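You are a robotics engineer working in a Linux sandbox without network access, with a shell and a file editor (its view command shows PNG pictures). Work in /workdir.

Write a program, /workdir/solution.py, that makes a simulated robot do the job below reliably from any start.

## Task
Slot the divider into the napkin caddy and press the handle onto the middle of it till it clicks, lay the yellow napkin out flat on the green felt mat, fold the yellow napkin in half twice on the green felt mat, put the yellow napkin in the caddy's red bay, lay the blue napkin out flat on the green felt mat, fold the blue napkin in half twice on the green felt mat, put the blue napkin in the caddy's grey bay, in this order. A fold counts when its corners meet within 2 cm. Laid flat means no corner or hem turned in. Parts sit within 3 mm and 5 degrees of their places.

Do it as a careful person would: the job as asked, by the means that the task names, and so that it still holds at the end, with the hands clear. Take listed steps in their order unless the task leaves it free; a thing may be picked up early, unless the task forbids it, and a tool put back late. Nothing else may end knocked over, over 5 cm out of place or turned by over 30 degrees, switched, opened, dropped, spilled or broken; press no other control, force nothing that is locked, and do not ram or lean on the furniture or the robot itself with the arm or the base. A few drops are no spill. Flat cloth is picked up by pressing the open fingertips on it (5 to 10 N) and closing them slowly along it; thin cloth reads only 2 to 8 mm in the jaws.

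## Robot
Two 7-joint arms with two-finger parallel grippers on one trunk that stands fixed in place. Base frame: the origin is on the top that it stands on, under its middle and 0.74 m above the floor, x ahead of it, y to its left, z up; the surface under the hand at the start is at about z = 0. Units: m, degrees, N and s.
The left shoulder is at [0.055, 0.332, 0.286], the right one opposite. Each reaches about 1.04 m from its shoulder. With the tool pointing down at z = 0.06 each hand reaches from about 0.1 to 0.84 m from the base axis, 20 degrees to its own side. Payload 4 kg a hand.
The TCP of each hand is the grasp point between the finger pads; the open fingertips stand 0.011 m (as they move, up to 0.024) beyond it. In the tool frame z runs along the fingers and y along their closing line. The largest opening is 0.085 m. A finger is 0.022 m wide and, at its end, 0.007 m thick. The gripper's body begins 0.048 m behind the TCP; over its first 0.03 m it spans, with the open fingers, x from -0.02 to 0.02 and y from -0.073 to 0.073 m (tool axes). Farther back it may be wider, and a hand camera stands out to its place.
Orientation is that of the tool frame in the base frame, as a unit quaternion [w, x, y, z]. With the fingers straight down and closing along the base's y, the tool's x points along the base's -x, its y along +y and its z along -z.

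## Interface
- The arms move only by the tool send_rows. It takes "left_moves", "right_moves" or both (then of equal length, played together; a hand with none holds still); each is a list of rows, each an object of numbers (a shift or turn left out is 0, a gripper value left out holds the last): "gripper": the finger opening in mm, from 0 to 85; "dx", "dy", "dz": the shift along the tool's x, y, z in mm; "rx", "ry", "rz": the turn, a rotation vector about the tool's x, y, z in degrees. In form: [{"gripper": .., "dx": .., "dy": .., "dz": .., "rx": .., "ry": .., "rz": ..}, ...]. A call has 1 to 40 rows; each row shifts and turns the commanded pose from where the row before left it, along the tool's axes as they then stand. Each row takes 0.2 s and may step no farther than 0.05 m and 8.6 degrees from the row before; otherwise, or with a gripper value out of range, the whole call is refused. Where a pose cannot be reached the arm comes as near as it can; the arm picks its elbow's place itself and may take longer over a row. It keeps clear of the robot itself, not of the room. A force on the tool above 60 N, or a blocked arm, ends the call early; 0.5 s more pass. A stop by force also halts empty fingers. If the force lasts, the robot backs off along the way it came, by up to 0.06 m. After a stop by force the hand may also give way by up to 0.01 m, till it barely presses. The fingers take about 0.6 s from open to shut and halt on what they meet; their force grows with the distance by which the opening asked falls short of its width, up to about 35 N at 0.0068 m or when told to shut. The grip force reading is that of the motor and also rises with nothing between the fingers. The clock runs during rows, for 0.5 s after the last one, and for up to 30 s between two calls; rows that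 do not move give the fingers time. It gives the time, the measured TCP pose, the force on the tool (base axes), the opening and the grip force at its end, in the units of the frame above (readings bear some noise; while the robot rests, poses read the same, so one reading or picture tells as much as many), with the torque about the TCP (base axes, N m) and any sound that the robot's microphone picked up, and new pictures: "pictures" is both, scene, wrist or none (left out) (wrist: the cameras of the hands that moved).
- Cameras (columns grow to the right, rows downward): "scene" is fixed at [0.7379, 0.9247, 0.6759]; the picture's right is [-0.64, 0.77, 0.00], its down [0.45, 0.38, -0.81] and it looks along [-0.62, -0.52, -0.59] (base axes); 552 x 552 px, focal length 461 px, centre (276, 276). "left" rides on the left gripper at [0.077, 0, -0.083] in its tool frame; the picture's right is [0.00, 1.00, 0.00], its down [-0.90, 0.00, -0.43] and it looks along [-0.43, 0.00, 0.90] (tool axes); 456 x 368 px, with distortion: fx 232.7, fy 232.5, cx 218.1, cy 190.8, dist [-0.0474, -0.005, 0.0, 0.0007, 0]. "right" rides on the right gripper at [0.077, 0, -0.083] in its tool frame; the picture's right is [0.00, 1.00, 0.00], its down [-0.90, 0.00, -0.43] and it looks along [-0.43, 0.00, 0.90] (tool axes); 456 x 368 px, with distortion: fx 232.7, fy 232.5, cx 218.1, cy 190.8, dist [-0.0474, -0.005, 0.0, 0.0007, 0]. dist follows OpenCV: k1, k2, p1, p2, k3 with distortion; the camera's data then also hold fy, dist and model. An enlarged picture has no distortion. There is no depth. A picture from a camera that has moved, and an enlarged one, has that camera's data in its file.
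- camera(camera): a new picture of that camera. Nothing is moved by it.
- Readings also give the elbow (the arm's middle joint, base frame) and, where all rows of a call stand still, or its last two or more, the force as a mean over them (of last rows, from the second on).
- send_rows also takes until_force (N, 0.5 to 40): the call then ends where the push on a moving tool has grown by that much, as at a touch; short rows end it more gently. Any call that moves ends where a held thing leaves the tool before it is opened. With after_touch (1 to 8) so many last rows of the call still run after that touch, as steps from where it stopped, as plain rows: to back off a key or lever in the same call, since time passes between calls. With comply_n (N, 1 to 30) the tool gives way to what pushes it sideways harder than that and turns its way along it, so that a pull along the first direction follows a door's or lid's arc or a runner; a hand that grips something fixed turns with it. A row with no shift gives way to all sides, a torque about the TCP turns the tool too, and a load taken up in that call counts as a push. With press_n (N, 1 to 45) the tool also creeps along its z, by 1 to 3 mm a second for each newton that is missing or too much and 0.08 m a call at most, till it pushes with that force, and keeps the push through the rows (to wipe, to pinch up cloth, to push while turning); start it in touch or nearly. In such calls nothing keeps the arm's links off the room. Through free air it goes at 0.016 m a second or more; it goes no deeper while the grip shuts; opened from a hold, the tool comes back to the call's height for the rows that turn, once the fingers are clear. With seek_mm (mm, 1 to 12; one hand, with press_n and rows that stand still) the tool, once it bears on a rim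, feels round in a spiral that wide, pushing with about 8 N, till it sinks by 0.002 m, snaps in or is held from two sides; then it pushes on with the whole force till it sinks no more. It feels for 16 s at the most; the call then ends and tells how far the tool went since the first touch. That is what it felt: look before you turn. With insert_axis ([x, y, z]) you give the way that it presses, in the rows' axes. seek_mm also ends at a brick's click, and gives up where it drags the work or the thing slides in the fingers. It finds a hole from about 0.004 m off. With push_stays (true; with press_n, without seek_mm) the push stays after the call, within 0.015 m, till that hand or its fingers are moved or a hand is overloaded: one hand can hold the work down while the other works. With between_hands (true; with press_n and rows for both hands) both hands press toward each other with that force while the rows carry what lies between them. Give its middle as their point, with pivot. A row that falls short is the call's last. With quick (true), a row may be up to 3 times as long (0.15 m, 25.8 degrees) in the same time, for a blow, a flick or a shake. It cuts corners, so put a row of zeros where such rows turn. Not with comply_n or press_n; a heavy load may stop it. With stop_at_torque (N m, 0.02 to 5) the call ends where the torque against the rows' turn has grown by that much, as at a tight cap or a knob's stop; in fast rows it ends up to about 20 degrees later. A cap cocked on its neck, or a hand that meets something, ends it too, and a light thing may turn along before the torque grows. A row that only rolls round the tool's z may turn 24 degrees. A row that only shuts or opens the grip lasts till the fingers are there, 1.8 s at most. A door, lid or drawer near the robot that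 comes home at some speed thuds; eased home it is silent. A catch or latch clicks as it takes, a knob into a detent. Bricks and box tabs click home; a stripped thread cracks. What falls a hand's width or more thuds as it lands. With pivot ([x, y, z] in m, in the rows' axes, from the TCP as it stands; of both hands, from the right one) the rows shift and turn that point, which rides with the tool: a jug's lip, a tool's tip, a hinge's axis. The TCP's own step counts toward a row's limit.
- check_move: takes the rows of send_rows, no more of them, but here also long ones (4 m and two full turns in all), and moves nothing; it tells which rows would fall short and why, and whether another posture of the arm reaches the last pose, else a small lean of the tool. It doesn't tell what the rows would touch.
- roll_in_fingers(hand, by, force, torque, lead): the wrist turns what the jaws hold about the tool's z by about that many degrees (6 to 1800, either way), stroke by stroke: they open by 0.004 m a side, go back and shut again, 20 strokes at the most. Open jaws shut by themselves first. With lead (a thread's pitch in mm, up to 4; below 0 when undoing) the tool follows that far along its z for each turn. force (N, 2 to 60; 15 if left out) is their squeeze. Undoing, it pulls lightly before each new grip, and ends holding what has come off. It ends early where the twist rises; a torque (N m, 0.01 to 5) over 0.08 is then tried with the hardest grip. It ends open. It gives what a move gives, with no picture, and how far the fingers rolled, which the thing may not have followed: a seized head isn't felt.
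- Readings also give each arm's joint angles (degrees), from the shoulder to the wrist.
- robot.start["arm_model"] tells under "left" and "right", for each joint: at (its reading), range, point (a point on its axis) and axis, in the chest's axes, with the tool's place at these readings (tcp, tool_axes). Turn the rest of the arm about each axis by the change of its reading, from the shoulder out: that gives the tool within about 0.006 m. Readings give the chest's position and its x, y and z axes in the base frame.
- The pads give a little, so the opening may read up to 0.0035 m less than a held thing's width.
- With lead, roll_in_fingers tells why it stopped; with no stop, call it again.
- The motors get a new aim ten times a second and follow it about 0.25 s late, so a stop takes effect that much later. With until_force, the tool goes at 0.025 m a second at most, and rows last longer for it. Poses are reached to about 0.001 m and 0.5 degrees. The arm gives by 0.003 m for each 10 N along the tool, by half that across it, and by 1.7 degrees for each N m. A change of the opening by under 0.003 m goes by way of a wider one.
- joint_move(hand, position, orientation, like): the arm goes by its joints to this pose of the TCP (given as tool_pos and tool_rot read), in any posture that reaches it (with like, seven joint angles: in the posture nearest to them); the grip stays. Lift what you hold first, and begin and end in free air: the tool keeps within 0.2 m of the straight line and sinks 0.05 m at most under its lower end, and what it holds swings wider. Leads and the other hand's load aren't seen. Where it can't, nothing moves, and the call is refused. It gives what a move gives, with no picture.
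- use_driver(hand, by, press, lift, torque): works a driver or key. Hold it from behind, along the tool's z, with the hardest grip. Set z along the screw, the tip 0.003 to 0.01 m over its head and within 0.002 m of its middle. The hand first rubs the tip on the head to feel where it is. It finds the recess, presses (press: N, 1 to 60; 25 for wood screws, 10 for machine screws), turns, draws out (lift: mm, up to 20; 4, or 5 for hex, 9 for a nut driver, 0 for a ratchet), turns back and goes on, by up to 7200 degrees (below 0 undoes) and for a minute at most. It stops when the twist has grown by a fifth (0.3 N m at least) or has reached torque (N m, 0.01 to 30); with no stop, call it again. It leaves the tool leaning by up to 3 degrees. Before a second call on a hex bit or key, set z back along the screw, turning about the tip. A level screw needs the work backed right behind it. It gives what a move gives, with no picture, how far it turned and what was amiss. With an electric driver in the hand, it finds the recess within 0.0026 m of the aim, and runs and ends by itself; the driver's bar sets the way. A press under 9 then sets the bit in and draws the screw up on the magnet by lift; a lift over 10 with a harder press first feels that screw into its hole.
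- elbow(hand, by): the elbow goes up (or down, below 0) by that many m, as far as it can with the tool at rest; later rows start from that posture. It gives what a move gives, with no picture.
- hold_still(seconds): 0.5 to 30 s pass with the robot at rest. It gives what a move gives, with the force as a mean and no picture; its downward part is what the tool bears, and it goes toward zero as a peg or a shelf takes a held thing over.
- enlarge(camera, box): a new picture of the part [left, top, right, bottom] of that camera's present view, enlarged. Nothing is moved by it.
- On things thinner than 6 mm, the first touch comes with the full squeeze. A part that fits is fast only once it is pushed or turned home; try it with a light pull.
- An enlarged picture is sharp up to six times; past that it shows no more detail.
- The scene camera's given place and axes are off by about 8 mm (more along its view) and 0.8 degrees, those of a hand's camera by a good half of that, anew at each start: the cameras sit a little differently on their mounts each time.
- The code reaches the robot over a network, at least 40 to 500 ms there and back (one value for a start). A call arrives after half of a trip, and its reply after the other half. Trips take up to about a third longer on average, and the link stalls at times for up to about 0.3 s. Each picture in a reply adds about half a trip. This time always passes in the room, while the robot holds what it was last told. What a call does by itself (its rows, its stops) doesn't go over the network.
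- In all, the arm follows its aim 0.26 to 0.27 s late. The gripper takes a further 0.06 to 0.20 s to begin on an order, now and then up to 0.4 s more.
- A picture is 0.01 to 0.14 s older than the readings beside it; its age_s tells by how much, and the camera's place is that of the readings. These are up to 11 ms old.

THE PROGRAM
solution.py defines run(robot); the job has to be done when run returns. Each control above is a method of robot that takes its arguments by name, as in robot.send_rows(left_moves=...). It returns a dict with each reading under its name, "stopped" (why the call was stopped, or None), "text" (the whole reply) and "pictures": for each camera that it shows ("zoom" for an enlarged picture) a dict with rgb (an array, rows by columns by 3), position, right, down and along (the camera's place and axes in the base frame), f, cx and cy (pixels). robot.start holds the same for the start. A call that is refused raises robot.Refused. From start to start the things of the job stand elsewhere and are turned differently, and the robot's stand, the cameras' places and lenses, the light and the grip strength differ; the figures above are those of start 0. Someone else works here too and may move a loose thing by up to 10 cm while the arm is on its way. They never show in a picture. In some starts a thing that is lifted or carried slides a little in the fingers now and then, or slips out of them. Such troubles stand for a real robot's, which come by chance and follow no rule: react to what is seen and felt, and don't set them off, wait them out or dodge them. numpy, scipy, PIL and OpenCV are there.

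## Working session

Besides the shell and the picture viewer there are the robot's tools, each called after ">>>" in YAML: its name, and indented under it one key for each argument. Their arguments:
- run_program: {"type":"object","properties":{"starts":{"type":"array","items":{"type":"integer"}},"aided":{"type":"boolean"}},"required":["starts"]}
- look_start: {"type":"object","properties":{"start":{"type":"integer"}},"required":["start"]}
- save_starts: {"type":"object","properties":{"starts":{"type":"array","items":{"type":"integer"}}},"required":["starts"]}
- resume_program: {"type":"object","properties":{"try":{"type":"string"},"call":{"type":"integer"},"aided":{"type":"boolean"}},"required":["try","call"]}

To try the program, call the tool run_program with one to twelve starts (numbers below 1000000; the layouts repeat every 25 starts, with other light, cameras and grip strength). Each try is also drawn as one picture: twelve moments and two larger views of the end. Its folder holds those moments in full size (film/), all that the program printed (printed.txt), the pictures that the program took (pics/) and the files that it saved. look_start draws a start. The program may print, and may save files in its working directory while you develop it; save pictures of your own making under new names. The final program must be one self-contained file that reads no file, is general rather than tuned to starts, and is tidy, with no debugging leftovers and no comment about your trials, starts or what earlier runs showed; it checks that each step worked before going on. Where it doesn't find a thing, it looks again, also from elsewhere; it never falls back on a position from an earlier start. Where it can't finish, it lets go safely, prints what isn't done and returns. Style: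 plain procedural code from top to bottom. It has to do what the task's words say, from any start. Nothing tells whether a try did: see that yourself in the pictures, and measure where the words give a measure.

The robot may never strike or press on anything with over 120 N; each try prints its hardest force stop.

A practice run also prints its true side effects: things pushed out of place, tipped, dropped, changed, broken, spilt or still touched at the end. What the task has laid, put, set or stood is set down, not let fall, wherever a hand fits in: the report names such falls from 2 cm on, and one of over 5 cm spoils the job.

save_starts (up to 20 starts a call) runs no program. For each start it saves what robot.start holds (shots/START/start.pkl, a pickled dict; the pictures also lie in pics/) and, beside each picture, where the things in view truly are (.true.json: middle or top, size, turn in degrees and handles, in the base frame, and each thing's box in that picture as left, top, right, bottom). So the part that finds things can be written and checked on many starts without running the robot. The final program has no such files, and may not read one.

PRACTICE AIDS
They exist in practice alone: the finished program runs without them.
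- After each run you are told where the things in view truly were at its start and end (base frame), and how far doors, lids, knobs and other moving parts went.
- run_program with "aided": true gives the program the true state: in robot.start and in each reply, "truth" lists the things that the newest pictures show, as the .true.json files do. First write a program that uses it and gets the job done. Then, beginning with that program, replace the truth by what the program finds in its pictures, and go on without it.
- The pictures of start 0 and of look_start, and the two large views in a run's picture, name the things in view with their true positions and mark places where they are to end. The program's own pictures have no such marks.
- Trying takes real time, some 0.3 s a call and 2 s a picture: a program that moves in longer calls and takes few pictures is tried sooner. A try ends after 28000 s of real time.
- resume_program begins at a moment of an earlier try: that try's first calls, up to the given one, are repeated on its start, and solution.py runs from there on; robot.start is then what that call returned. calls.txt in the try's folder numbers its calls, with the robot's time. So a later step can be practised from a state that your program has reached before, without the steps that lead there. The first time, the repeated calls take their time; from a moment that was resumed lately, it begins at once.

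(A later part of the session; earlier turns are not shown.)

View /workdir/view/a.png

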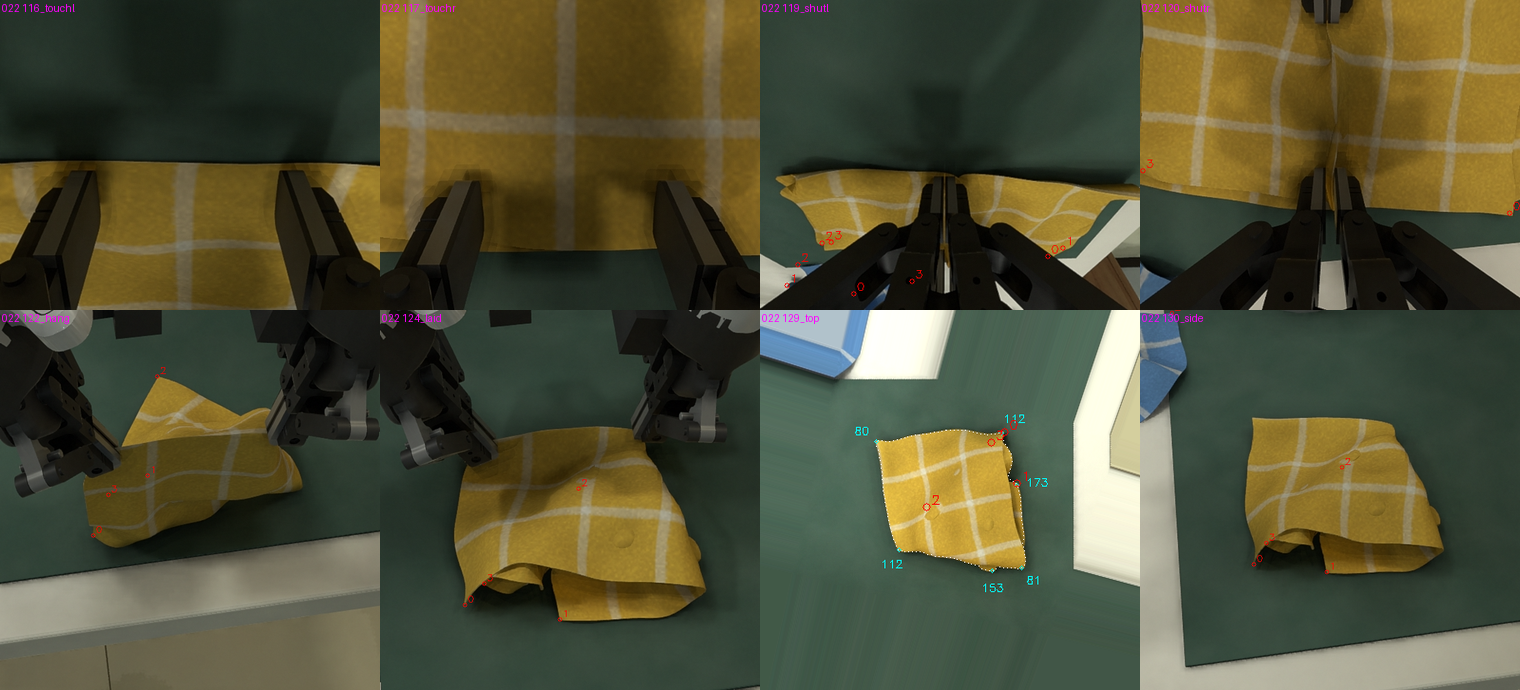

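```bash
cd /workdir && ls && wc -l src/* exp/* tools/* && cat src/10_core.py
```

```text
exp
pics
runs
shots
solution.py
src
start0
tools
view
   363 src/10_core.py
   260 src/20_vision.py
   183 src/50_cloth.py
    78 src/90_dev.py
   121 src/xlib.py
    21 exp/common.py
     9 exp/e1.py
    36 exp/e2.py
    19 exp/e3.py
    20 exp/e4.py
    24 exp/e5.py
    29 exp/e6.py
    24 exp/e7.py
    18 exp/e8.py
    20 exp/e9.py
     1 tools/b.sh
    12 tools/build.py
    25 tools/col.py
    38 tools/dry.py
     1 tools/last.sh
    14 tools/mont.py
    14 tools/off.py
   884 tools/sol.py
    11 tools/summ.py
  2225 total
"""Assemble the napkin caddy, then spread, fold and stow the yellow and the blue napkin.

Lengths are in m and angles in degrees, in the robot's base frame. A hand's "stance" is
[x, y, z, yaw, lean_x, lean_y]: the place of its shut fingertips, the heading of its camera side,
and how far the fingers lean from straight down toward x and y. A "pose" is (TCP, rotation matrix).
"""
import cv2
import numpy as np
from scipy import ndimage
from scipy.optimize import least_squares
from scipy.spatial.transform import Rotation

HANDS = ("left", "right")
OTHER = {"left": "right", "right": "left"}
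UPPER_ARM, FOREARM, WRIST_TO_TCP, TCP_TO_TIP = 0.4208, 0.3143, 0.3095, 0.024
GIVE = np.array([0.00015, 0.00015, 0.0003])
CAMERA_AT = np.array([0.077, 0.0, -0.083])
CAMERA_AXES = np.array([[0, 1, 0], [-0.903, 0, -0.4296], [-0.4296, 0, 0.903]])
REST = {"left": np.array([0.2, 0.72, 0.22, 0, 0, 0]), "right": np.array([0.32, -0.02, 0.22, 60, 0, 0])}
# Balls that cover a hand: x, y, z in the tool frame, and radius.
HAND_BALLS = np.array([
    [0, 0, 0.005, 0.022], [0, 0.02, -0.02, 0.026], [0, -0.02, -0.02, 0.026],
    [0, 0.042, -0.057, 0.028], [0, -0.042, -0.057, 0.028], [0, 0, -0.11, 0.046], [-0.032, 0, -0.09, 0.03],
    [0.079, 0, -0.089, 0.027], [0.06, 0.025, -0.14, 0.029], [0.06, -0.025, -0.14, 0.029],
    [0, 0, -0.16, 0.043], [0, 0, -0.21, 0.043], [0, 0, -0.26, 0.048], [0, 0, -0.31, 0.058]])
UP = np.array([0.0, 0.0, 1.0])

# The robot, its last reply, the poses it was last told, and what has been measured so far.
STATE = {}


class Setback(Exception):
    """A step did not work out; the caller looks again or gives up."""


# ---------------------------------------------------------------- geometry

def unit(vector):
    return np.asarray(vector, float) / max(np.linalg.norm(vector), 1e-12)


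def heading(vector):
    return float(np.degrees(np.arctan2(vector[1], vector[0])))


def toward(angle):
    return np.array([np.cos(np.radians(angle)), np.sin(np.radians(angle))])


def wrap(angle, period=360):
    return (angle + period / 2) % period - period / 2


def turn(axes, angles):
    return Rotation.from_euler(axes, angles, degrees=True).as_matrix()


def stance(xy, z, yaw, lean=(0, 0)):
    return np.array([xy[0], xy[1], z, yaw, lean[0], lean[1]], float)


def at_height(s, z):
    return np.r_[s[:2], z, s[3:]]


def pose_of(stances):
    s = np.asarray(stances, float)
    zero = np.zeros(s.shape[:-1])
    lean = Rotation.from_rotvec(np.stack([s[..., 5], -s[..., 4], zero], -1), degrees=True)
    yaw = Rotation.from_rotvec(np.stack([zero, zero, s[..., 3]], -1), degrees=True)
    rot = (lean * yaw).as_matrix() * [1, -1, -1]
    return s[..., :3] - TCP_TO_TIP * rot[..., 2], rot


def stance_of(pose):
    pos, rot = pose
    lean = unit(rot[:2, 2]) * np.degrees(np.arccos(np.clip(-rot[2, 2], -1, 1)))
    upright = Rotation.from_rotvec([-lean[1], lean[0], 0], degrees=True).as_matrix() @ rot
    return np.r_[pos + TCP_TO_TIP * rot[:, 2], heading(upright[:, 0]), lean]


# ---------------------------------------------------------------- model of the arms

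def solve_arm(hand, pos, rot):
    """Elbow-up joint angles (without the third joint), elbows and wrists for arrays of poses."""
    shoulder = STATE["shoulder"][hand]
    wrist = pos - WRIST_TO_TCP * rot[:, :, 2]
    w = wrist - shoulder
    azimuth = np.arctan2(w[:, 1], w[:, 0])
    bend = np.arccos(np.clip(((w ** 2).sum(1) - UPPER_ARM ** 2 - FOREARM ** 2) / (2 * UPPER_ARM * FOREARM), -1, 1))
    pitch = (np.arctan2(np.hypot(w[:, 0], w[:, 1]), w[:, 2])
             - np.arctan2(FOREARM * np.sin(bend), UPPER_ARM + FOREARM * np.cos(bend)))
    elbow = shoulder + UPPER_ARM * np.c_[np.sin(pitch) * np.cos(azimuth), np.sin(pitch) * np.sin(azimuth), np.cos(pitch)]
    m = Rotation.from_euler("ZY", np.c_[azimuth, pitch + bend]).inv().as_matrix() @ rot * [-1, -1, 1]
    joints = np.c_[azimuth, pitch, bend, np.arctan2(m[:, 1, 2], m[:, 0, 2]),
                   np.arccos(np.clip(m[:, 2, 2], -1, 1)), np.arctan2(m[:, 2, 1], -m[:, 2, 0])]
    return np.degrees(joints), elbow, wrist


def poses_of_joints(hand, joints):
    upper = turn("ZY", joints[:, :2])
    fore = turn("ZY", np.c_[joints[:, 0], joints[:, 1] + joints[:, 2]])
    rot = fore @ turn("ZYZ", joints[:, 3:]) * [-1, -1, 1]
    reach = UPPER_ARM * upper[:, :, 2] + FOREARM * fore[:, :, 2] + WRIST_TO_TCP * rot[:, :, 2]
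    return STATE["shoulder"][hand] + reach, rot


def joints_at(hand, pose):
    return solve_arm(hand, pose[0][None], pose[1][None])[0][0]


def arm_body(hand, pos, rot):
    """For arrays of poses: the balls that cover the arm (centres, radii), its ease, and its joint angles.

    Ease is the least margin to a joint's end, the robot's columns, the table and the caddy:
    below 0 a pose is out of the question, from 1 on it is comfortable.
    """
    pos, rot = np.reshape(pos, (-1, 3)), np.reshape(rot, (-1, 3, 3))
    q, elbow, wrist = solve_arm(hand, pos, rot)
    shoulder = STATE["shoulder"][hand]
    grip = pos[:, None] + np.einsum("nij,kj->nki", rot, HAND_BALLS[:, :3])
    links = [wrist + (elbow - wrist) * k for k in (0.2, 0.4, 0.6, 0.8, 1)]
    links += [elbow + (shoulder - elbow) * k for k in (0.2, 0.4, 0.6, 0.8)]
    centres = np.concatenate([grip, np.stack(links, 1)], 1)
    radii = np.r_[HAND_BALLS[:, 3], 0.05, 0.05, 0.05, 0.058, 0.068, 0.058, 0.055, 0.055, 0.06]
    outer, size = centres[:, :-5], radii[:-5]
    posts = [(s[:2], low, high, r) for s in STATE["shoulder"].values() for low, high, r in ((0, 0.3, 0.047), (0.27, 0.3, 0.066))]
    posts += [((0, 0), 0, 0.09, 0.05), ((-0.01, 0), 0, 2, 0.035)]
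    gap = np.full(len(pos), 1.0)
    for xy, low, high, radius in posts:
        beyond = outer[..., 2] - np.clip(outer[..., 2], low, high)
        gap = np.minimum(gap, (np.hypot(np.linalg.norm(outer[..., :2] - xy, axis=2), beyond) - size - radius).min(1))
    room = (outer[:, 3:, 2] - size[3:]).min(1)
    for middle, axes, half in STATE["obstacles"]:
        outside = np.maximum(np.abs((outer - middle) @ axes) - half, 0)
        room = np.minimum(room, (np.linalg.norm(outside, axis=2) - size).min(1))
    ease = np.min([(q[:, 1] - 2) / 5, (143 - q[:, 2]) / 6, (q[:, 2] - 18) / 20, (135 - abs(q[:, 3])) / 40, (q[:, 4] - 5) / 14,
                   (113 - q[:, 4]) / 10, (168 - abs(q[:, 5])) / 25, (165 - abs(q[:, 0])) / 10,
                   (np.linalg.norm((wrist - shoulder)[:, :2], axis=1) - 0.14) / 0.06,
                   (gap - 0.008) / 0.02, (room - 0.002) / 0.01], 0)
    return centres, radii, ease, q


def gap_between(body, other):
    return (np.linalg.norm(body[0][:, :, None] - other[0][:, None], axis=3) - body[1][:, None] - other[1]).min((1, 2))


def ease_of(tracks):
    """The least ease along tracks of poses that are played together; a hand without a track holds still."""
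    bodies = {hand: arm_body(hand, *tracks.get(hand, STATE["aim"][hand])) for hand in HANDS}
    if any(np.abs(np.diff(bodies[hand][3], axis=0)).max(initial=0) > 90 for hand in tracks):
        return -1.0
    margins = [bodies[hand][2] for hand in tracks] + [(gap_between(*bodies.values()) - 0.008) / 0.025]
    # A track may begin in a tight spot as long as it gets no tighter.
    return min(m.min() if m[0] > 0.1 or len(m) == 1 else m.min() - m[0] + 0.1 for m in margins)


# ---------------------------------------------------------------- moving

def measured(hand):
    w, x, y, z = STATE["reply"][hand + "_tool_rot"]
    return np.array(STATE["reply"][hand + "_tool_pos"]), Rotation.from_quat([x, y, z, w]).as_matrix()


def opening(hand):
    return STATE["reply"][hand + "_grip_width"]


def force_on(hand):
    return np.array(STATE["reply"].get(hand + "_mean force", STATE["reply"][hand + "_contact_force"]))


def present(hand, near_yaw=0.0):
    s = stance_of(STATE["aim"][hand])
    s[3] = near_yaw + wrap(s[3] - near_yaw)
    return s


def send(rows, **options):
    """Send rows ({hand: list}). After a stop or a press, the hands' aims are where they have got to."""
    STATE["reply"] = STATE["robot"].send_rows(**{hand + "_moves": rows[hand] for hand in rows}, **options)
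    if STATE["reply"]["stopped"] or "press_n" in options:
        for hand in rows:
            pos, rot = measured(hand)
            STATE["aim"][hand] = pos - rot @ (GIVE * (STATE["reply"][hand + "_contact_force"] @ rot)), rot
    return STATE["reply"]["stopped"]


def set_grip(hands, mm, wait=1):
    send({hand: [{"gripper": float(mm)}] + [{"dz": 0.0}] * wait for hand in hands})


def pause(hands, count=3):
    send({hand: [{"dz": 0.0}] * count for hand in hands})


def play(tracks, step=0.04, grip=None, settle=2, **options):
    """Follow finely sampled tracks of poses, easing in and out. Gives True if a touch ended the move."""
    cost = np.max([np.maximum(np.linalg.norm(np.diff(pos, axis=0), axis=1) / step,
                              Rotation.from_matrix(rot[:-1].transpose(0, 2, 1) @ rot[1:]).magnitude() / np.radians(7.5))
                   for pos, rot in tracks.values()], 0)
    progress = np.r_[0, np.cumsum(cost + 1e-9)]
    ramp = [0.25, 0.6] if step > 0.006 else []
    speeds = np.array(ramp + [1.0] * int(max(1, np.ceil(progress[-1] - 2 * sum(ramp)))) + ramp[::-1])
    marks = np.interp(np.cumsum(speeds) / speeds.sum() * progress[-1], progress, np.arange(len(progress)))
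    rows = {}
    for hand, (pos, rot) in tracks.items():
        p, r = STATE["aim"][hand]
        rows[hand] = []
        for mark in marks:
            i = min(int(mark), len(pos) - 2)
            p_next = pos[i] + (mark - i) * (pos[i + 1] - pos[i])
            r_next = rot[i] @ (Rotation.from_matrix(rot[i].T @ rot[i + 1]) ** (mark - i)).as_matrix()
            change = np.r_[r.T @ (p_next - p) * 1000, Rotation.from_matrix(r.T @ r_next).as_rotvec(degrees=True)]
            rows[hand].append(dict(zip(("dx", "dy", "dz", "rx", "ry", "rz"), change.tolist())))
            p, r = p_next, r_next
        rows[hand] += [{"dz": 0.0}] * settle
        if grip is not None:
            rows[hand][0]["gripper"] = float(grip)
    for first in range(0, len(marks) + settle, 40):
        stopped = send({hand: rows[hand][first:first + 40] for hand in rows}, **options)
        if stopped and "until_force" in options and "as much as was asked" in stopped:
            return True
        if stopped:
            raise Setback(stopped)
    for hand, (pos, rot) in tracks.items():
        if np.linalg.norm(measured(hand)[0] - pos[-1]) > (0.012 if settle else 0.025):
            raise Setback(f"the {hand} hand fell short of its aim")
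        p, r = measured(hand)
        trust = 0.3 if settle else 0.0
        STATE["aim"][hand] = pos[-1] + trust * (p - pos[-1]), rot[-1] @ (Rotation.from_matrix(rot[-1].T @ r) ** trust).as_matrix()
    return False


def track_through(stances, samples=12):
    stances = np.array(stances)
    marks = np.linspace(0, len(stances) - 1, samples * (len(stances) - 1) + 1)
    return pose_of(np.stack([np.interp(marks, np.arange(len(stances)), column) for column in stances.T], 1))


def move(ways, **options):
    """Go in straight lines through stances ({hand: list}), both hands in step."""
    tracks = {hand: track_through([present(hand, way[0][3]), *way]) for hand, way in ways.items()}
    if ease_of(tracks) < -0.25:
        raise Setback("no clear way for the arms")
    return play(tracks, **options)


def shift(hands, offset, **options):
    return move({hand: [present(hand) + np.r_[offset, 0, 0, 0]] for hand in hands}, **options)


def travel(goals, **options):
    """Bring hands to stances through free air, by the joints, on a way that keeps the arms apart."""
    now = {hand: joints_at(hand, STATE["aim"][hand]) for hand in goals}
    end = {hand: joints_at(hand, pose_of(goals[hand])) for hand in goals}
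    floor = {hand: min(present(hand)[2], goals[hand][2], 0.11) - 0.012 for hand in goals}
    routes = {}
    for hand in goals:
        a, b, rest = now[hand], end[hand], joints_at(hand, pose_of(REST[hand]))
        a_high, b_high = (joints_at(hand, pose_of(at_height(s, max(s[2], 0.17)))) for s in (present(hand), goals[hand]))
        routes[hand] = []
        for way in ([a, b], [a, a_high, b_high, b], [a, rest, rest, b]):
            for timing in ((0, 1), (0, 0.55), (0.45, 1)):
                marks = np.interp(np.linspace(0, 1, 97), timing, (0, len(way) - 1))
                track = poses_of_joints(hand, np.stack([np.interp(marks, range(len(way)), j) for j in np.array(way).T], 1))
                if (track[0][:, 2] + TCP_TO_TIP * track[1][:, 2, 2]).min() > floor[hand]:
                    routes[hand].append(track)
    best, best_ease = None, 0.0
    for choice in sorted(np.ndindex(*[len(r) for r in routes.values()]), key=sum):
        tracks = {hand: routes[hand][i] for hand, i in zip(routes, choice)}
        ease = min(ease_of(tracks), 0.6)
        if ease > best_ease + (0.1 if best else 0):
            best, best_ease = tracks, ease
        if best_ease >= 0.5:
            break
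    if best is None:
        raise Setback("no clear way for the arms")
    play(best, **options)
    for hand in goals:
        if np.linalg.norm(STATE["reply"][hand + "_elbow"] - solve_arm(hand, *best[hand])[1][-1]) > 0.11:
            STATE["reply"] = STATE["robot"].elbow(hand=hand, by=0.15)


def easiest(hand, stances, costs, other=None):
    """The stance that is cheapest and comfortable, with the other hand where it is or at the given stance."""
    body = arm_body(hand, *pose_of(stances))
    other_pose = STATE["aim"][OTHER[hand]] if other is None else pose_of(other)
    ease = np.minimum(body[2], (gap_between(body, arm_body(OTHER[hand], *other_pose)) - 0.008) / 0.025)
    way = np.abs(body[3] - joints_at(hand, STATE["aim"][hand])).max(1)
    total = np.where(ease > 0.1, np.array(costs) + 2 * np.maximum(1 - ease, 0) + way / 300, np.inf)
    if not np.isfinite(total.min()):
        raise Setback(f"out of the {hand} hand's reach")
    return np.array(stances[int(total.argmin())])


def variants(wanted, slack):
    """Stances near a wanted one, with their departures from it and what these cost.

    slack tells how many degrees matter little: of twist, of lean about the closing line, and of lean along it.
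    """
    steps = [np.linspace(-2, 2, count) if amount else [0] for amount, count in zip(slack, (5, 11, 7))]
    units = np.array(np.meshgrid(*steps)).reshape(3, -1).T
    away = units * slack
    yaw = wanted[3] + away[:, 0]
    lean = wanted[4:] + away[:, 1:2] * toward(yaw).T + away[:, 2:] * toward(yaw + 90).T
    return np.c_[np.tile(wanted[:3], (len(away), 1)), yaw, lean], away, (units ** 2).sum(1)


def cheapest_chain(stages, extra):
    """One variant from each stage, so that their costs and the changes between them add up to the least."""
    total, pointers = stages[0]["cost"] + extra[0], []
    for stage, more in zip(stages[1:], extra[1:]):
        through = total[:, None] + stage["change"]
        pointers.append(through.argmin(0))
        total = through.min(0) + stage["cost"] + more
    chain = [int(total.argmin())]
    for pointer in pointers[::-1]:
        chain.insert(0, int(pointer[chain[0]]))
    return chain, total.min()


def fit_ways(wanted, slacks, flips=(0, 180)):
    """Twist and lean the wanted stances ({hand: list}) till the arms can pass through them in step.

    A flip turns a hand about its fingers for the whole way. Gives the cost and the ways, or (inf, None).
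    """
    def strain(ease):
        return 3 * np.clip(1 - ease, 0, 1) ** 2 + 30 * np.maximum(0.2 - ease, 0)

    def stages_of(hand, flip):
        stages = []
        for s, slack in zip(wanted[hand], slacks):
            stances, away, cost = variants(s + [0, 0, 0, flip, 0, 0], slack)
            centres, radii, ease, joints = arm_body(hand, *pose_of(stances))
            keep = ease >= min(0, ease.max())
            stage = {"stances": stances[keep], "away": away[keep], "joints": joints[keep], "body": (centres[keep], radii),
                     "cost": (cost + strain(ease))[keep]}
            if stages:
                stage["change"] = (((stages[-1]["away"][:, None] - stage["away"]) / 25) ** 2).sum(2) + (
                    np.abs(stages[-1]["joints"][:, None] - stage["joints"]).max(2) / 70) ** 4
            stages.append(stage)
        return stages

    options = {hand: [stages_of(hand, flip) for flip in flips] for hand in wanted}
    best = np.inf, None
    for choice in np.ndindex(*[len(flips)] * len(wanted)):
        stages = {hand: options[hand][i] for hand, i in zip(wanted, choice)}
        chains = {hand: cheapest_chain(stages[hand], [0] * len(slacks)) for hand in wanted}
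        if sum(cost for _, cost in chains.values()) > best[0]:
            continue
        for hand, weight in zip(HANDS * 3, (0.03, 0.1, 0.3, 1, 1, 1)) if len(wanted) == 2 else ():
            others = [(stage["body"][0][i:i + 1], stage["body"][1]) for stage, i in zip(stages[OTHER[hand]], chains[OTHER[hand]][0])]
            chains[hand] = cheapest_chain(stages[hand], [weight * strain((gap_between(stage["body"], other) - 0.008) / 0.025)
                                                         for stage, other in zip(stages[hand], others)])
        ways = {hand: [stage["stances"][i] for stage, i in zip(stages[hand], chains[hand][0])] for hand in wanted}
        cost = sum(cost for _, cost in chains.values())
        bodies = [arm_body(hand, *track_through(way, 3)) for hand, way in ways.items()]
        if cost < best[0] and min(body[2].min() for body in bodies) > -0.1 and (len(bodies) == 1 or gap_between(*bodies).min() > 0.008):
            best = cost, ways
    return best
```

```bash
cd /workdir && cat src/20_vision.py src/50_cloth.py
```

```text
# ---------------------------------------------------------------- seeing

MAT_TOP = 0.003
# Colours as ranges of log(red / green) and log(blue / green).
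COLOURS = {
    "yellow": ((0.05, 0.45), (-2.5, -0.68)), "blue": ((-0.75, -0.1), (0.1, 0.7)),
    "felt": ((-0.45, -0.11), (-0.36, -0.06)), "table": ((-0.07, 0.18), (-0.3, -0.02)),
    "red": ((0.58, 1.3), (-0.4, 0.1)), "wood": ((0.18, 0.58), (-0.85, -0.38))}


def view_of(picture, camera):
    """A picture with its camera's data; for a hand's camera also the pixels that the fingers leave free."""
    view = {"camera": camera, "rgb": np.ascontiguousarray(picture["rgb"]), "given_pos": np.array(picture["position"]),
            "given_axes": np.array([picture["right"], picture["down"], picture["along"]]),
            "f": np.array([picture["f"], picture.get("fy", picture["f"])]),
            "centre": np.array([picture["cx"], picture["cy"]]) - 0.5, "dist": np.array(picture.get("dist", [0.0] * 5))}
    view["pos"], view["axes"] = mounted(view, STATE["mount"][camera])
    view["free"] = np.ones(view["rgb"].shape[:2], np.uint8)
    if camera in HANDS:
        rot = view["given_axes"].T @ CAMERA_AXES
        view["tool"] = view["given_pos"] - rot @ CAMERA_AT, rot
        jaw = opening(camera) / 2
        end = TCP_TO_TIP + 0.002 - 0.013 * (jaw / 0.0425) ** 2
        boxes = [(0.013, (jaw - 0.002, jaw + 0.016), (-0.03, end)), (0.021, (jaw - 0.002, jaw + 0.036), (-0.04, end - 0.036)),
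                 (0.021, (0, 0.075), (-0.07, -0.045))]
        for side in (1, -1):
            for half, ys, zs in boxes:
                box = np.array([[x, side * y, z] for x in (-half, half) for y in ys for z in zs])
                outline = project(dict(view, dist=np.zeros(5)), view["tool"][0] + box @ rot.T)
                cv2.fillConvexPoly(view["free"], cv2.convexHull(outline.round().astype(np.int32)), 0)
    return view


def mounted(view, error):
    """A camera's place and axes, corrected by its mounting error (shift and turn in its own axes)."""
    axes = view["given_axes"]
    return view["given_pos"] + error[:3] @ axes, Rotation.from_rotvec(error[3:]).as_matrix() @ axes


def project(view, points):
    local = (np.asarray(points) - view["pos"]) @ view["axes"].T
    xy = np.clip(local[..., :2] / np.maximum(local[..., 2:], 1e-3), -1.8, 1.8)
    k1, k2, p1, p2, _ = view["dist"]
    x, y, r2 = xy[..., 0], xy[..., 1], np.minimum((xy ** 2).sum(-1), 3)
    radial = 1 + k1 * r2 + k2 * r2 ** 2
    bent = np.stack([x * radial + 2 * p1 * x * y + p2 * (r2 + 2 * x * x), y * radial + p1 * (r2 + 2 * y * y) + 2 * p2 * x * y], -1)
    return bent * view["f"] + view["centre"]


def rays(view, pixels):
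    xy = ((np.reshape(pixels, (-1, 1, 2)) - view["centre"]) / view["f"]).astype(float)
    xy = cv2.undistortPoints(xy, np.eye(3), view["dist"])[:, 0]
    return np.c_[xy, np.ones(len(xy))] @ view["axes"]


def on_level(view, pixels, z):
    d = rays(view, pixels)
    return view["pos"] + d * ((z - view["pos"][2]) / d[:, 2])[:, None]


def sample(view, points):
    """The colours at a two-dimensional array of points in the room, and which of them are in sight."""
    pixels = project(view, points).astype(np.float32)
    rgb = cv2.remap(view["rgb"].astype(np.float32), pixels, None, cv2.INTER_LINEAR, borderMode=cv2.BORDER_REPLICATE)
    return rgb, cv2.remap(view["free"], pixels, None, cv2.INTER_NEAREST) > 0


def level_grid(middle, half, z, cell):
    ticks = np.arange(-half, half, cell)
    return np.stack(np.broadcast_arrays(middle[0] + ticks[None], middle[1] + ticks[:, None], z), -1)


def chroma(rgb):
    log = np.log(np.asarray(rgb, np.float32) + 4)
    return log[..., 0] - log[..., 1], log[..., 2] - log[..., 1]


def coloured(rgb, name):
    (red, blue), (reds, blues) = chroma(rgb), COLOURS[name]
    return (red > reds[0]) & (red < reds[1]) & (blue > blues[0]) & (blue < blues[1]) & (np.max(rgb, -1) > 16)


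def disc(radius):
    return cv2.getStructuringElement(cv2.MORPH_ELLIPSE, (2 * radius + 1, 2 * radius + 1))


def opened(mask, radius):
    return cv2.morphologyEx(mask.astype(np.uint8), cv2.MORPH_OPEN, disc(radius)) > 0


def closed(mask, radius):
    return cv2.morphologyEx(mask.astype(np.uint8), cv2.MORPH_CLOSE, disc(radius)) > 0


def largest(mask):
    labels, count = ndimage.label(mask)
    return labels == 1 + np.argmax(np.bincount(labels.ravel())[1:]) if count else mask


def snapshot(camera):
    view = view_of(STATE["robot"].camera(camera=camera)["pictures"][camera], camera)
    dev_view(view)  # DEV
    return view


def close_up(camera, points):
    """An enlarged picture of the part of a camera's view that holds these points."""
    lens = STATE["lens"][camera]
    if camera in HANDS:
        pos, rot = measured(camera)
        lens = dict(lens, given_pos=pos + rot @ CAMERA_AT, given_axes=CAMERA_AXES @ rot.T)
    lens["pos"], lens["axes"] = mounted(lens, STATE["mount"][camera])
    size = np.array(lens["rgb"].shape[1::-1])
    pixels = project(lens, np.reshape(points, (-1, 3)))
    low = np.clip(pixels.min(0), 0, size - 40)
    high = np.clip(pixels.max(0), low + 40, size)
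    box = [int(v) for v in (*low, *high)]
    view = view_of(STATE["robot"].enlarge(camera=camera, box=box)["pictures"]["zoom"], camera)
    dev_view(view)  # DEV
    return view


def square_round(middle, half, z):
    return np.array([[middle[0] + a * half, middle[1] + b * half, z] for a in (-1, 1) for b in (-1, 1)])


def viewpoint(hand, target, height, yaw=None, other=None):
    """A stance from which the hand's camera looks down on a point from about this height, past its fingers."""
    stances, costs = [], []
    for heading_ in range(-180, 180, 15):
        for slant, side in [(0, 0)] + [(s, a) for s in (8, 16, 26, 38) for a in range(0, 360, 45)]:
            s = stance((0, 0), 0, heading_, 11 * toward(heading_) + slant * toward(side))
            stances.append(s)
            costs.append(slant / 12 + (0 if yaw is None else abs(wrap(heading_ - yaw)) / 20))
    stances = np.array(stances)
    pos, rot = pose_of(stances)
    sight = rot @ [-np.sin(np.radians(11)), 0, np.cos(np.radians(11))]
    stances[:, :3] = np.r_[target[:2], 0] - height * sight - (pos + rot @ CAMERA_AT)
    return easiest(hand, stances, np.where(stances[:, 2] > 0.09, costs, np.inf), other)


def find_edge(view, start, end, outward, reach, is_edge, count=30):
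    """Pixels on a colour step near the line from start to end.

    is_edge(inner, outer) tells from the colours on both sides whether a step is the wanted one.
    """
    points = np.linspace(start, end, count)
    pixels = project(view, points)
    along = project(view, points + 0.001 * unit(end - start)) - pixels
    across = along[:, ::-1] * [1, -1] / np.maximum(np.linalg.norm(along, axis=1), 1e-9)[:, None]
    across *= np.sign(((project(view, points + 0.001 * outward) - pixels) * across).sum(1))[:, None]
    span = reach * view["f"][0] / np.linalg.norm(points[count // 2] - view["pos"]) + 4
    ticks = np.arange(-span, span, 0.25)
    grid = (pixels[:, None] + ticks[None, :, None] * across[:, None]).astype(np.float32)
    rgb = cv2.remap(cv2.GaussianBlur(view["rgb"].astype(np.float32), (0, 0), 0.7), grid, None, cv2.INTER_LINEAR)
    free = ndimage.minimum_filter1d(cv2.remap(view["free"], grid, None, cv2.INTER_NEAREST), 29, axis=1)[:, 12:-12]
    slope = np.linalg.norm(rgb[:, 14:-10] - rgb[:, 10:-14], axis=2)
    peak = (slope >= ndimage.maximum_filter1d(slope, 13, axis=1)) & is_edge(rgb[:, :-24], rgb[:, 24:]) & (free > 0)
    found = []
    for i in range(count):
        k = int(np.argmax(slope[i] * peak[i]))
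        if peak[i, k] and 4 <= k < slope.shape[1] - 4:
            weights = np.maximum(slope[i, k - 4:k + 5] - 0.6 * slope[i, k], 0)
            found.append(pixels[i] + across[i] * (weights @ ticks[k + 8:k + 17]) / max(weights.sum(), 1e-9))
    return np.reshape(found, (-1, 2))


def miss(view, pixels, start, end):
    """By how much the rays through these pixels pass the line from start to end, as angles."""
    d = rays(view, pixels)
    return d @ unit(np.cross(start - view["pos"], end - view["pos"])) / np.linalg.norm(d, axis=1)


# ---------------------------------------------------------------- the mat, and calibration on its edges

def mat_edges(mat, eye):
    """The four lines (start, end, outward) that bound the mat as it is seen from a point."""
    middle, axes = np.r_[mat[:2], 0], turn("z", mat[2])
    edges = []
    for axis, sign in ((0, 1), (0, -1), (1, 1), (1, -1)):
        outward, along = sign * axes[:, axis], axes[:, 1 - axis] * (mat[4 - axis] / 2 - 0.008)
        centre = middle + outward * mat[3 + axis] / 2
        centre[2] = 0 if (eye - centre) @ outward > 0 else MAT_TOP
        edges.append((centre - along, centre + along, outward))
    return edges


def rough_mat(view):
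    """Middle, turn and size of the mat from one picture."""
    grid = level_grid((0.2, 0.35), 0.6, MAT_TOP, 0.004)
    rgb, seen = sample(view, grid)
    felt = largest(opened(coloured(cv2.blur(rgb, (3, 3)), "felt") & seen, 4))
    if felt.sum() * 0.004 ** 2 < 0.05:
        return None
    middle, size, angle = cv2.minAreaRect((grid[felt][:, :2] * 1000).astype(np.float32))
    size = size if abs(wrap(angle, 180)) < 45 else size[::-1]
    return np.array([middle[0] / 1000, middle[1] / 1000, wrap(angle, 90), size[0] / 1000, size[1] / 1000])


def fit_mat_and_mounts(views, mat):
    """Adjust the mat and the three cameras' mounting errors until all pictures agree on the mat's edges."""
    cameras = list(STATE["mount"])
    spread = np.concatenate([[0.008] * 3 + [0.014] * 3 if c == "scene" else [0.004] * 3 + [0.008] * 3 for c in cameras])

    def felt_to_table(inner, outer):
        return coloured(inner, "felt") & coloured(outer, "table") & (outer.sum(-1) > 1.5 * inner.sum(-1))

    def adopt(x):
        STATE["mount"] = dict(zip(cameras, (x[5:] * spread).reshape(-1, 6)))
        for view in views:
            view["pos"], view["axes"] = mounted(view, STATE["mount"][view["camera"]])

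    def residuals(x):
        adopt(x)
        misses = [miss(view, pixels, *mat_edges(x[:5], view["pos"])[k][:2]) * view["f"][0] for view, k, pixels in seen]
        return np.r_[np.concatenate(misses), 0.3 * x[5:]]

    x = np.r_[mat, np.zeros(len(spread))]
    for reach in (0.04, 0.012, 0.005):
        seen = [(view, k, find_edge(view, *edge, reach, felt_to_table, 40))
                for view in views for k, edge in enumerate(mat_edges(x[:5], view["pos"]))]
        seen = [entry for entry in seen if len(entry[2]) > 5]
        if len(seen) < 8:
            raise Setback("the mat's edges are not in sight")
        fit = least_squares(residuals, x, loss="soft_l1", f_scale=0.4, x_scale=[0.003, 0.003, 1, 0.003, 0.003] + [1] * len(spread), max_nfev=25)
        x = fit.x
        adopt(x)
    dev_log("mat", x[:5], "rms", np.sqrt(np.mean(fit.fun ** 2)), len(seen), STATE["mount"])  # DEV
    return x[:5]


def survey():
    """Find the mat and calibrate the cameras on it."""
    mat = rough_mat(STATE["lens"]["scene"])
    travel(REST, grip=85)
    views = [snapshot("scene")]
    if mat is None:
        mat = rough_mat(views[0])
    if mat is None:
        travel({"left": viewpoint("left", (0.27, 0.4), 0.5)})
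        mat = rough_mat(snapshot("left"))
    if mat is None:
        raise Setback("the green mat is not in sight")
    for hand, looks in (("right", ((0.42, 150, 0, 0), (0.36, 70, 0, 0), (0.3, -20, 0.06, -0.06))),
                        ("left", ((0.46, -90, 0, 0), (0.28, -45, 0.1, 0.08), (0.4, 20, 0.05, 0), (0.27, 120, 0.1, 0.1), (0.42, 170, 0.03, 0.05)))):
        for height, yaw, dx, dy in looks:
            travel({hand: viewpoint(hand, mat[:2] + (dx, dy), height, yaw, REST[OTHER[hand]]), OTHER[hand]: REST[OTHER[hand]]}, settle=4)
            views.append(snapshot(hand))
    STATE["mat"] = fit_mat_and_mounts(views, mat)


def begin(robot):
    start = robot.start
    STATE.clear()
    STATE.update(robot=robot, reply=start, obstacles=[], mount={c: np.zeros(6) for c in (*HANDS, "scene")})
    STATE["shoulder"] = {hand: np.r_[start["arm_model"][hand]["point"][0][:2], 0] + start["chest position"] for hand in HANDS}
    STATE["aim"] = {hand: measured(hand) for hand in HANDS}
    STATE["lens"] = {camera: view_of(picture, camera) for camera, picture in start["pictures"].items()}


# ---------------------------------------------------------------- seeing a napkin

CELL = 0.001


def napkin_in(view, colour, middle, half=0.3, z=MAT_TOP + 0.002):
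    """The napkin as seen from above: picture, mask and outline (anticlockwise, a point each mm), or None."""
    grid = level_grid(middle, half, z, CELL)
    rgb, seen = sample(view, grid)
    smooth = cv2.GaussianBlur(rgb, (0, 0), 0.8)
    dyed = opened(coloured(smooth, colour) & seen, 1)
    body = largest(opened(closed(dyed, 5), 3))
    if body.sum() < 600:
        return None
    felt = opened(coloured(smooth, "felt") & seen, 2)
    near = cv2.dilate(body.astype(np.uint8), disc(8)) > 0
    mask = closed(dyed & near, 5)
    if felt.sum() > 500:
        inside = (np.abs((grid[..., :2] - STATE["mat"][:2]) @ turn("z", STATE["mat"][2])[:2, :2]) < STATE["mat"][3:] / 2 - 0.004).all(-1)
        stripes = inside & near & seen & (smooth[..., 0] > 1.7 * np.median(smooth[felt][:, 0]))
        mask = (mask & ~inside) | closed((dyed & near) | stripes, 2)
    mask = ndimage.binary_fill_holes(largest(opened(mask, 1)))
    contour = max(cv2.findContours(mask.astype(np.uint8), cv2.RETR_EXTERNAL, cv2.CHAIN_APPROX_NONE)[0], key=len)[::-1, 0]
    line = ndimage.gaussian_filter1d(grid[contour[:, 1], contour[:, 0], :2], 1.2, axis=0, mode="wrap")
    run_ = np.r_[0, np.cumsum(np.linalg.norm(np.diff(line, axis=0), axis=1))]
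    outline = np.stack([np.interp(np.arange(0, run_[-1], CELL), run_, c) for c in line.T], 1)
    hidden = cv2.erode(seen.astype(np.uint8), disc(3), borderValue=0) == 0
    return {"rgb": rgb, "mask": mask, "origin": grid[0, 0, :2], "outline": outline, "middle": grid[mask][:, :2].mean(0),
            "area": mask.sum() * CELL ** 2, "hidden": hidden, "whole": (mask & hidden).sum() < 12, "eye": view["pos"]}


def cell_of(napkin, xy):
    return np.clip(np.round((np.asarray(xy) - napkin["origin"]) / CELL).astype(int), 0, len(napkin["mask"]) - 1)


def tips_of(napkin):
    """The outline's convex points, each with its place, its angle, and the directions of its two sides."""
    line = napkin["outline"]

    def bend(span):
        ahead, behind = np.roll(line, -span, 0) - line, line - np.roll(line, span, 0)
        return wrap(np.degrees(np.arctan2(ahead[:, 1], ahead[:, 0]) - np.arctan2(behind[:, 1], behind[:, 0])))

    sharp = bend(6) + bend(16)
    tips = []
    for i in np.flatnonzero((sharp == ndimage.maximum_filter1d(sharp, 21, mode="wrap")) & (sharp > 55)):
        sides = [unit(line[(i + 24 * way) % len(line)] - line[(i + 4 * way) % len(line)]) for way in (1, -1)]
        column, row = cell_of(napkin, line[i])
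        if not napkin["hidden"][row, column]:
            tips.append({"at": line[i], "index": i, "sides": sides, "inward": unit(sides[0] + sides[1]), "sharp": sharp[i],
                         "angle": np.degrees(np.arccos(np.clip(sides[0] @ sides[1], -1, 1)))})
    return tips


def look_at_napkin(colour, near):
    """Look down on the napkin, which is expected near a point, with the hand that is better placed."""
    hand = "left" if near[1] > 0.27 else "right"
    travel({hand: viewpoint(hand, near, 0.46 if hand == "left" else 0.36, other=REST[OTHER[hand]]), OTHER[hand]: REST[OTHER[hand]]}, grip=85, settle=3)
    napkin = napkin_in(snapshot(hand), colour, near)
    low, high = napkin["outline"].min(0) - 0.02, napkin["outline"].max(0) + 0.02
    return napkin_in(close_up(hand, [[x, y, 0] for x in (low[0], high[0]) for y in (low[1], high[1])]), colour, napkin["middle"])


# ---------------------------------------------------------------- handling cloth

SIDE = 0.27
PINCH_MM = 30


def pinch_stance(xy, yaw, lean):
    """Fingertips on the table at a point, leaning about the closing line so that both touch."""
    edge = 0.009 * np.clip(lean / 10, -1, 1)
    return stance(xy + edge * np.cos(np.radians(lean)) * toward(yaw), MAT_TOP + abs(edge * np.sin(np.radians(lean))), yaw, lean * toward(yaw))


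def drawn_back(s, by):
    """A stance shifted back along the fingers."""
    return np.r_[s[:3] - by * pose_of(s)[1][:, 2], s[3:]]


def touch_down(stances, width, press):
    """Set the fingertips on the cloth and press."""
    move({hand: [drawn_back(s, 0.025), drawn_back(s, 0.004)] for hand, s in stances.items()}, step=0.02, grip=width, settle=1)
    for _ in range(5):
        send({hand: [{"dz": 0.0}] * 3 for hand in stances}, press_n=press)
        if all(STATE["reply"][hand + "_contact_force"][2] > 0.65 * press for hand in stances):
            return
    raise Setback("the fingertips felt no table")


def pinch(stances, width=PINCH_MM, press=6):
    """Press the open fingertips on the cloth and shut them along it."""
    touch_down(stances, width, press)
    send({hand: [{"gripper": width / 2}, {"gripper": 0.0}, {"dz": 0.0}] for hand in stances}, press_n=press)


def let_go(hands, mm=35):
    set_grip(hands, mm)
    shift(hands, (0, 0, 0.07), step=0.02, settle=0)


def plan_pair(first, second, hold):
    """Which hand pinches which point and how: the two ways (lists of stances) from the table to holding it up."""
    plans = []
    for points in ({"left": first, "right": second}, {"left": second, "right": first}):
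        line = points["left"] - points["right"]
        swing, middle, half = wrap(90 - heading(line)), (first + second) / 2, np.linalg.norm(line) / 2
        options = {}
        for hand, sign in (("left", 1), ("right", -1)):
            ways, costs = [], []
            for flip in (0, 180):
                for twist in (0, 20, -20, 40, -40, 65, -65):
                    for lean in (0, 12, -12, 22, -22, 32, -32, 42, -42):
                        a = pinch_stance(points[hand], heading(line) + flip + twist, lean)
                        b = stance(hold + [0, sign * half], 0.27, heading(line) + flip + swing, (0, -20) if hand == "left" else (10, 30))
                        way = [a, at_height(a, 0.08)]
                        for k in (0.25, 0.5, 0.75, 1):
                            way.append(way[1] + k * (b - way[1]))
                            way[-1][:2] = middle + k * (hold - middle) + sign * half * toward(heading(line) + k * swing)
                            way[-1][2] = 0.08 + 0.19 * min(1, 2 * k)
                        ways.append(way)
                        costs.append((twist / 40) ** 2 + (lean / 40) ** 2 + 0.5 * ((flip == 0) == (hand == "left")))
            options[hand] = []
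            for i in np.argsort(costs):
                body = arm_body(hand, *track_through(ways[i], 2))
                if body[2].min() > 0.1 and np.abs(np.diff(body[3], axis=0)).max() < 90:
                    options[hand].append((costs[i] + 2 * max(0, 1 - body[2].min()), ways[i], body))
            options[hand].sort(key=lambda option: option[0])
        pairs = sorted(((a, b) for a in options["left"][:30] for b in options["right"][:30]), key=lambda p: p[0][0] + p[1][0])
        for left, right in pairs:
            if gap_between(left[2], right[2]).min() > 0.018:
                plans.append((left[0] + right[0] + abs(swing) / 120, {"left": left[1], "right": right[1]}))
                break
    return min(plans, key=lambda plan: plan[0]) if plans else None


def stretch():
    """Draw the hands apart till the cloth between them is taut; gives their distance."""
    span = present("left")[1] - present("right")[1]
    more = (0.37 - span) / 2
    taut = move({"left": [present("left") + [0, more, 0, 0, 0, 0]], "right": [present("right") - [0, more, 0, 0, 0, 0]]}, step=0.003, until_force=2.5)
    dev_log("stretch", span, taut, present("left")[1] - present("right")[1], opening("left"), opening("right"))  # DEV
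    return present("left")[1] - present("right")[1]


def lay_down(end_x, middle_y, depth):
    """Lower the hanging cloth while drawing it toward the robot, so that it trails out flat."""
    half = (present("left")[1] - present("right")[1]) / 2 - 0.002
    ways = {}
    for hand, sign in (("left", 1), ("right", -1)):
        now, y, options = present(hand), middle_y + sign * half, []
        for twist in (0, 20, -20, 40, -40):
            for lean in (0, 10, 20, 30, 40):
                for forward in (0, 10, 20):
                    top = np.r_[end_x + depth + 0.05, y, depth + 0.02, now[3:]]
                    end = stance((end_x, y), MAT_TOP + 0.008, now[3] + twist, (-forward, -sign * lean))
                    options.append(((twist / 30) ** 2 + ((lean - 15) / 25) ** 2 + (forward / 20) ** 2, [top, end + [0.035, 0, 0.012, 0, 0, 0], end]))
        scored = [(cost + 3 * max(0, 1 - ease) + 100 * (ease < 0), way) for cost, way in options for ease in [arm_body(hand, *track_through([now, *way], 4))[2].min()]]
        best = min(scored, key=lambda entry: entry[0])
        dev_log("lay", hand, best[0], best[1][-1])  # DEV
        ways[hand] = best[1]
    move({hand: way[:1] for hand, way in ways.items()}, step=0.02, settle=4)
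    dev_snap("hang", [end_x + depth, middle_y, 0.14], 0.2)  # DEV
    move({hand: way[1:] for hand, way in ways.items()}, step=0.025)
    dev_snap("laid", [end_x + 0.1, middle_y, 0.03], 0.2)  # DEV
    let_go(HANDS)


def drag_onto_mat(point, inward):
    """Lift the napkin by one point and trail it out across the mat."""
    options = [(pinch_stance(point, heading(inward) + twist, lean), (wrap(twist, 180) / 60) ** 2 + (lean / 30) ** 2)
               for twist in range(0, 360, 20) for lean in (0, 12, -12, 24, -24, 36, -36)]
    grasp = easiest("right", *zip(*options), REST["left"])
    travel({"right": at_height(grasp, 0.1), "left": REST["left"]}, grip=PINCH_MM)
    pinch({"right": grasp})
    x, y = STATE["mat"][0] + 0.07, STATE["mat"][1]
    shift(["right"], (0, 0, 0.15), settle=0)
    travel({"right": stance((x, 0.25), 0.36, 80, (10, 30))}, settle=0)
    move({"right": [stance((x, 0.52), 0.35, 80, (18, 58))]}, step=0.03, settle=3)
    move({"right": [stance((x, 0.21), 0.03, 80, (0, 10)), stance((x, 0.18), 0.012, 80, (0, 10))]}, step=0.03)
    let_go(["right"])
```

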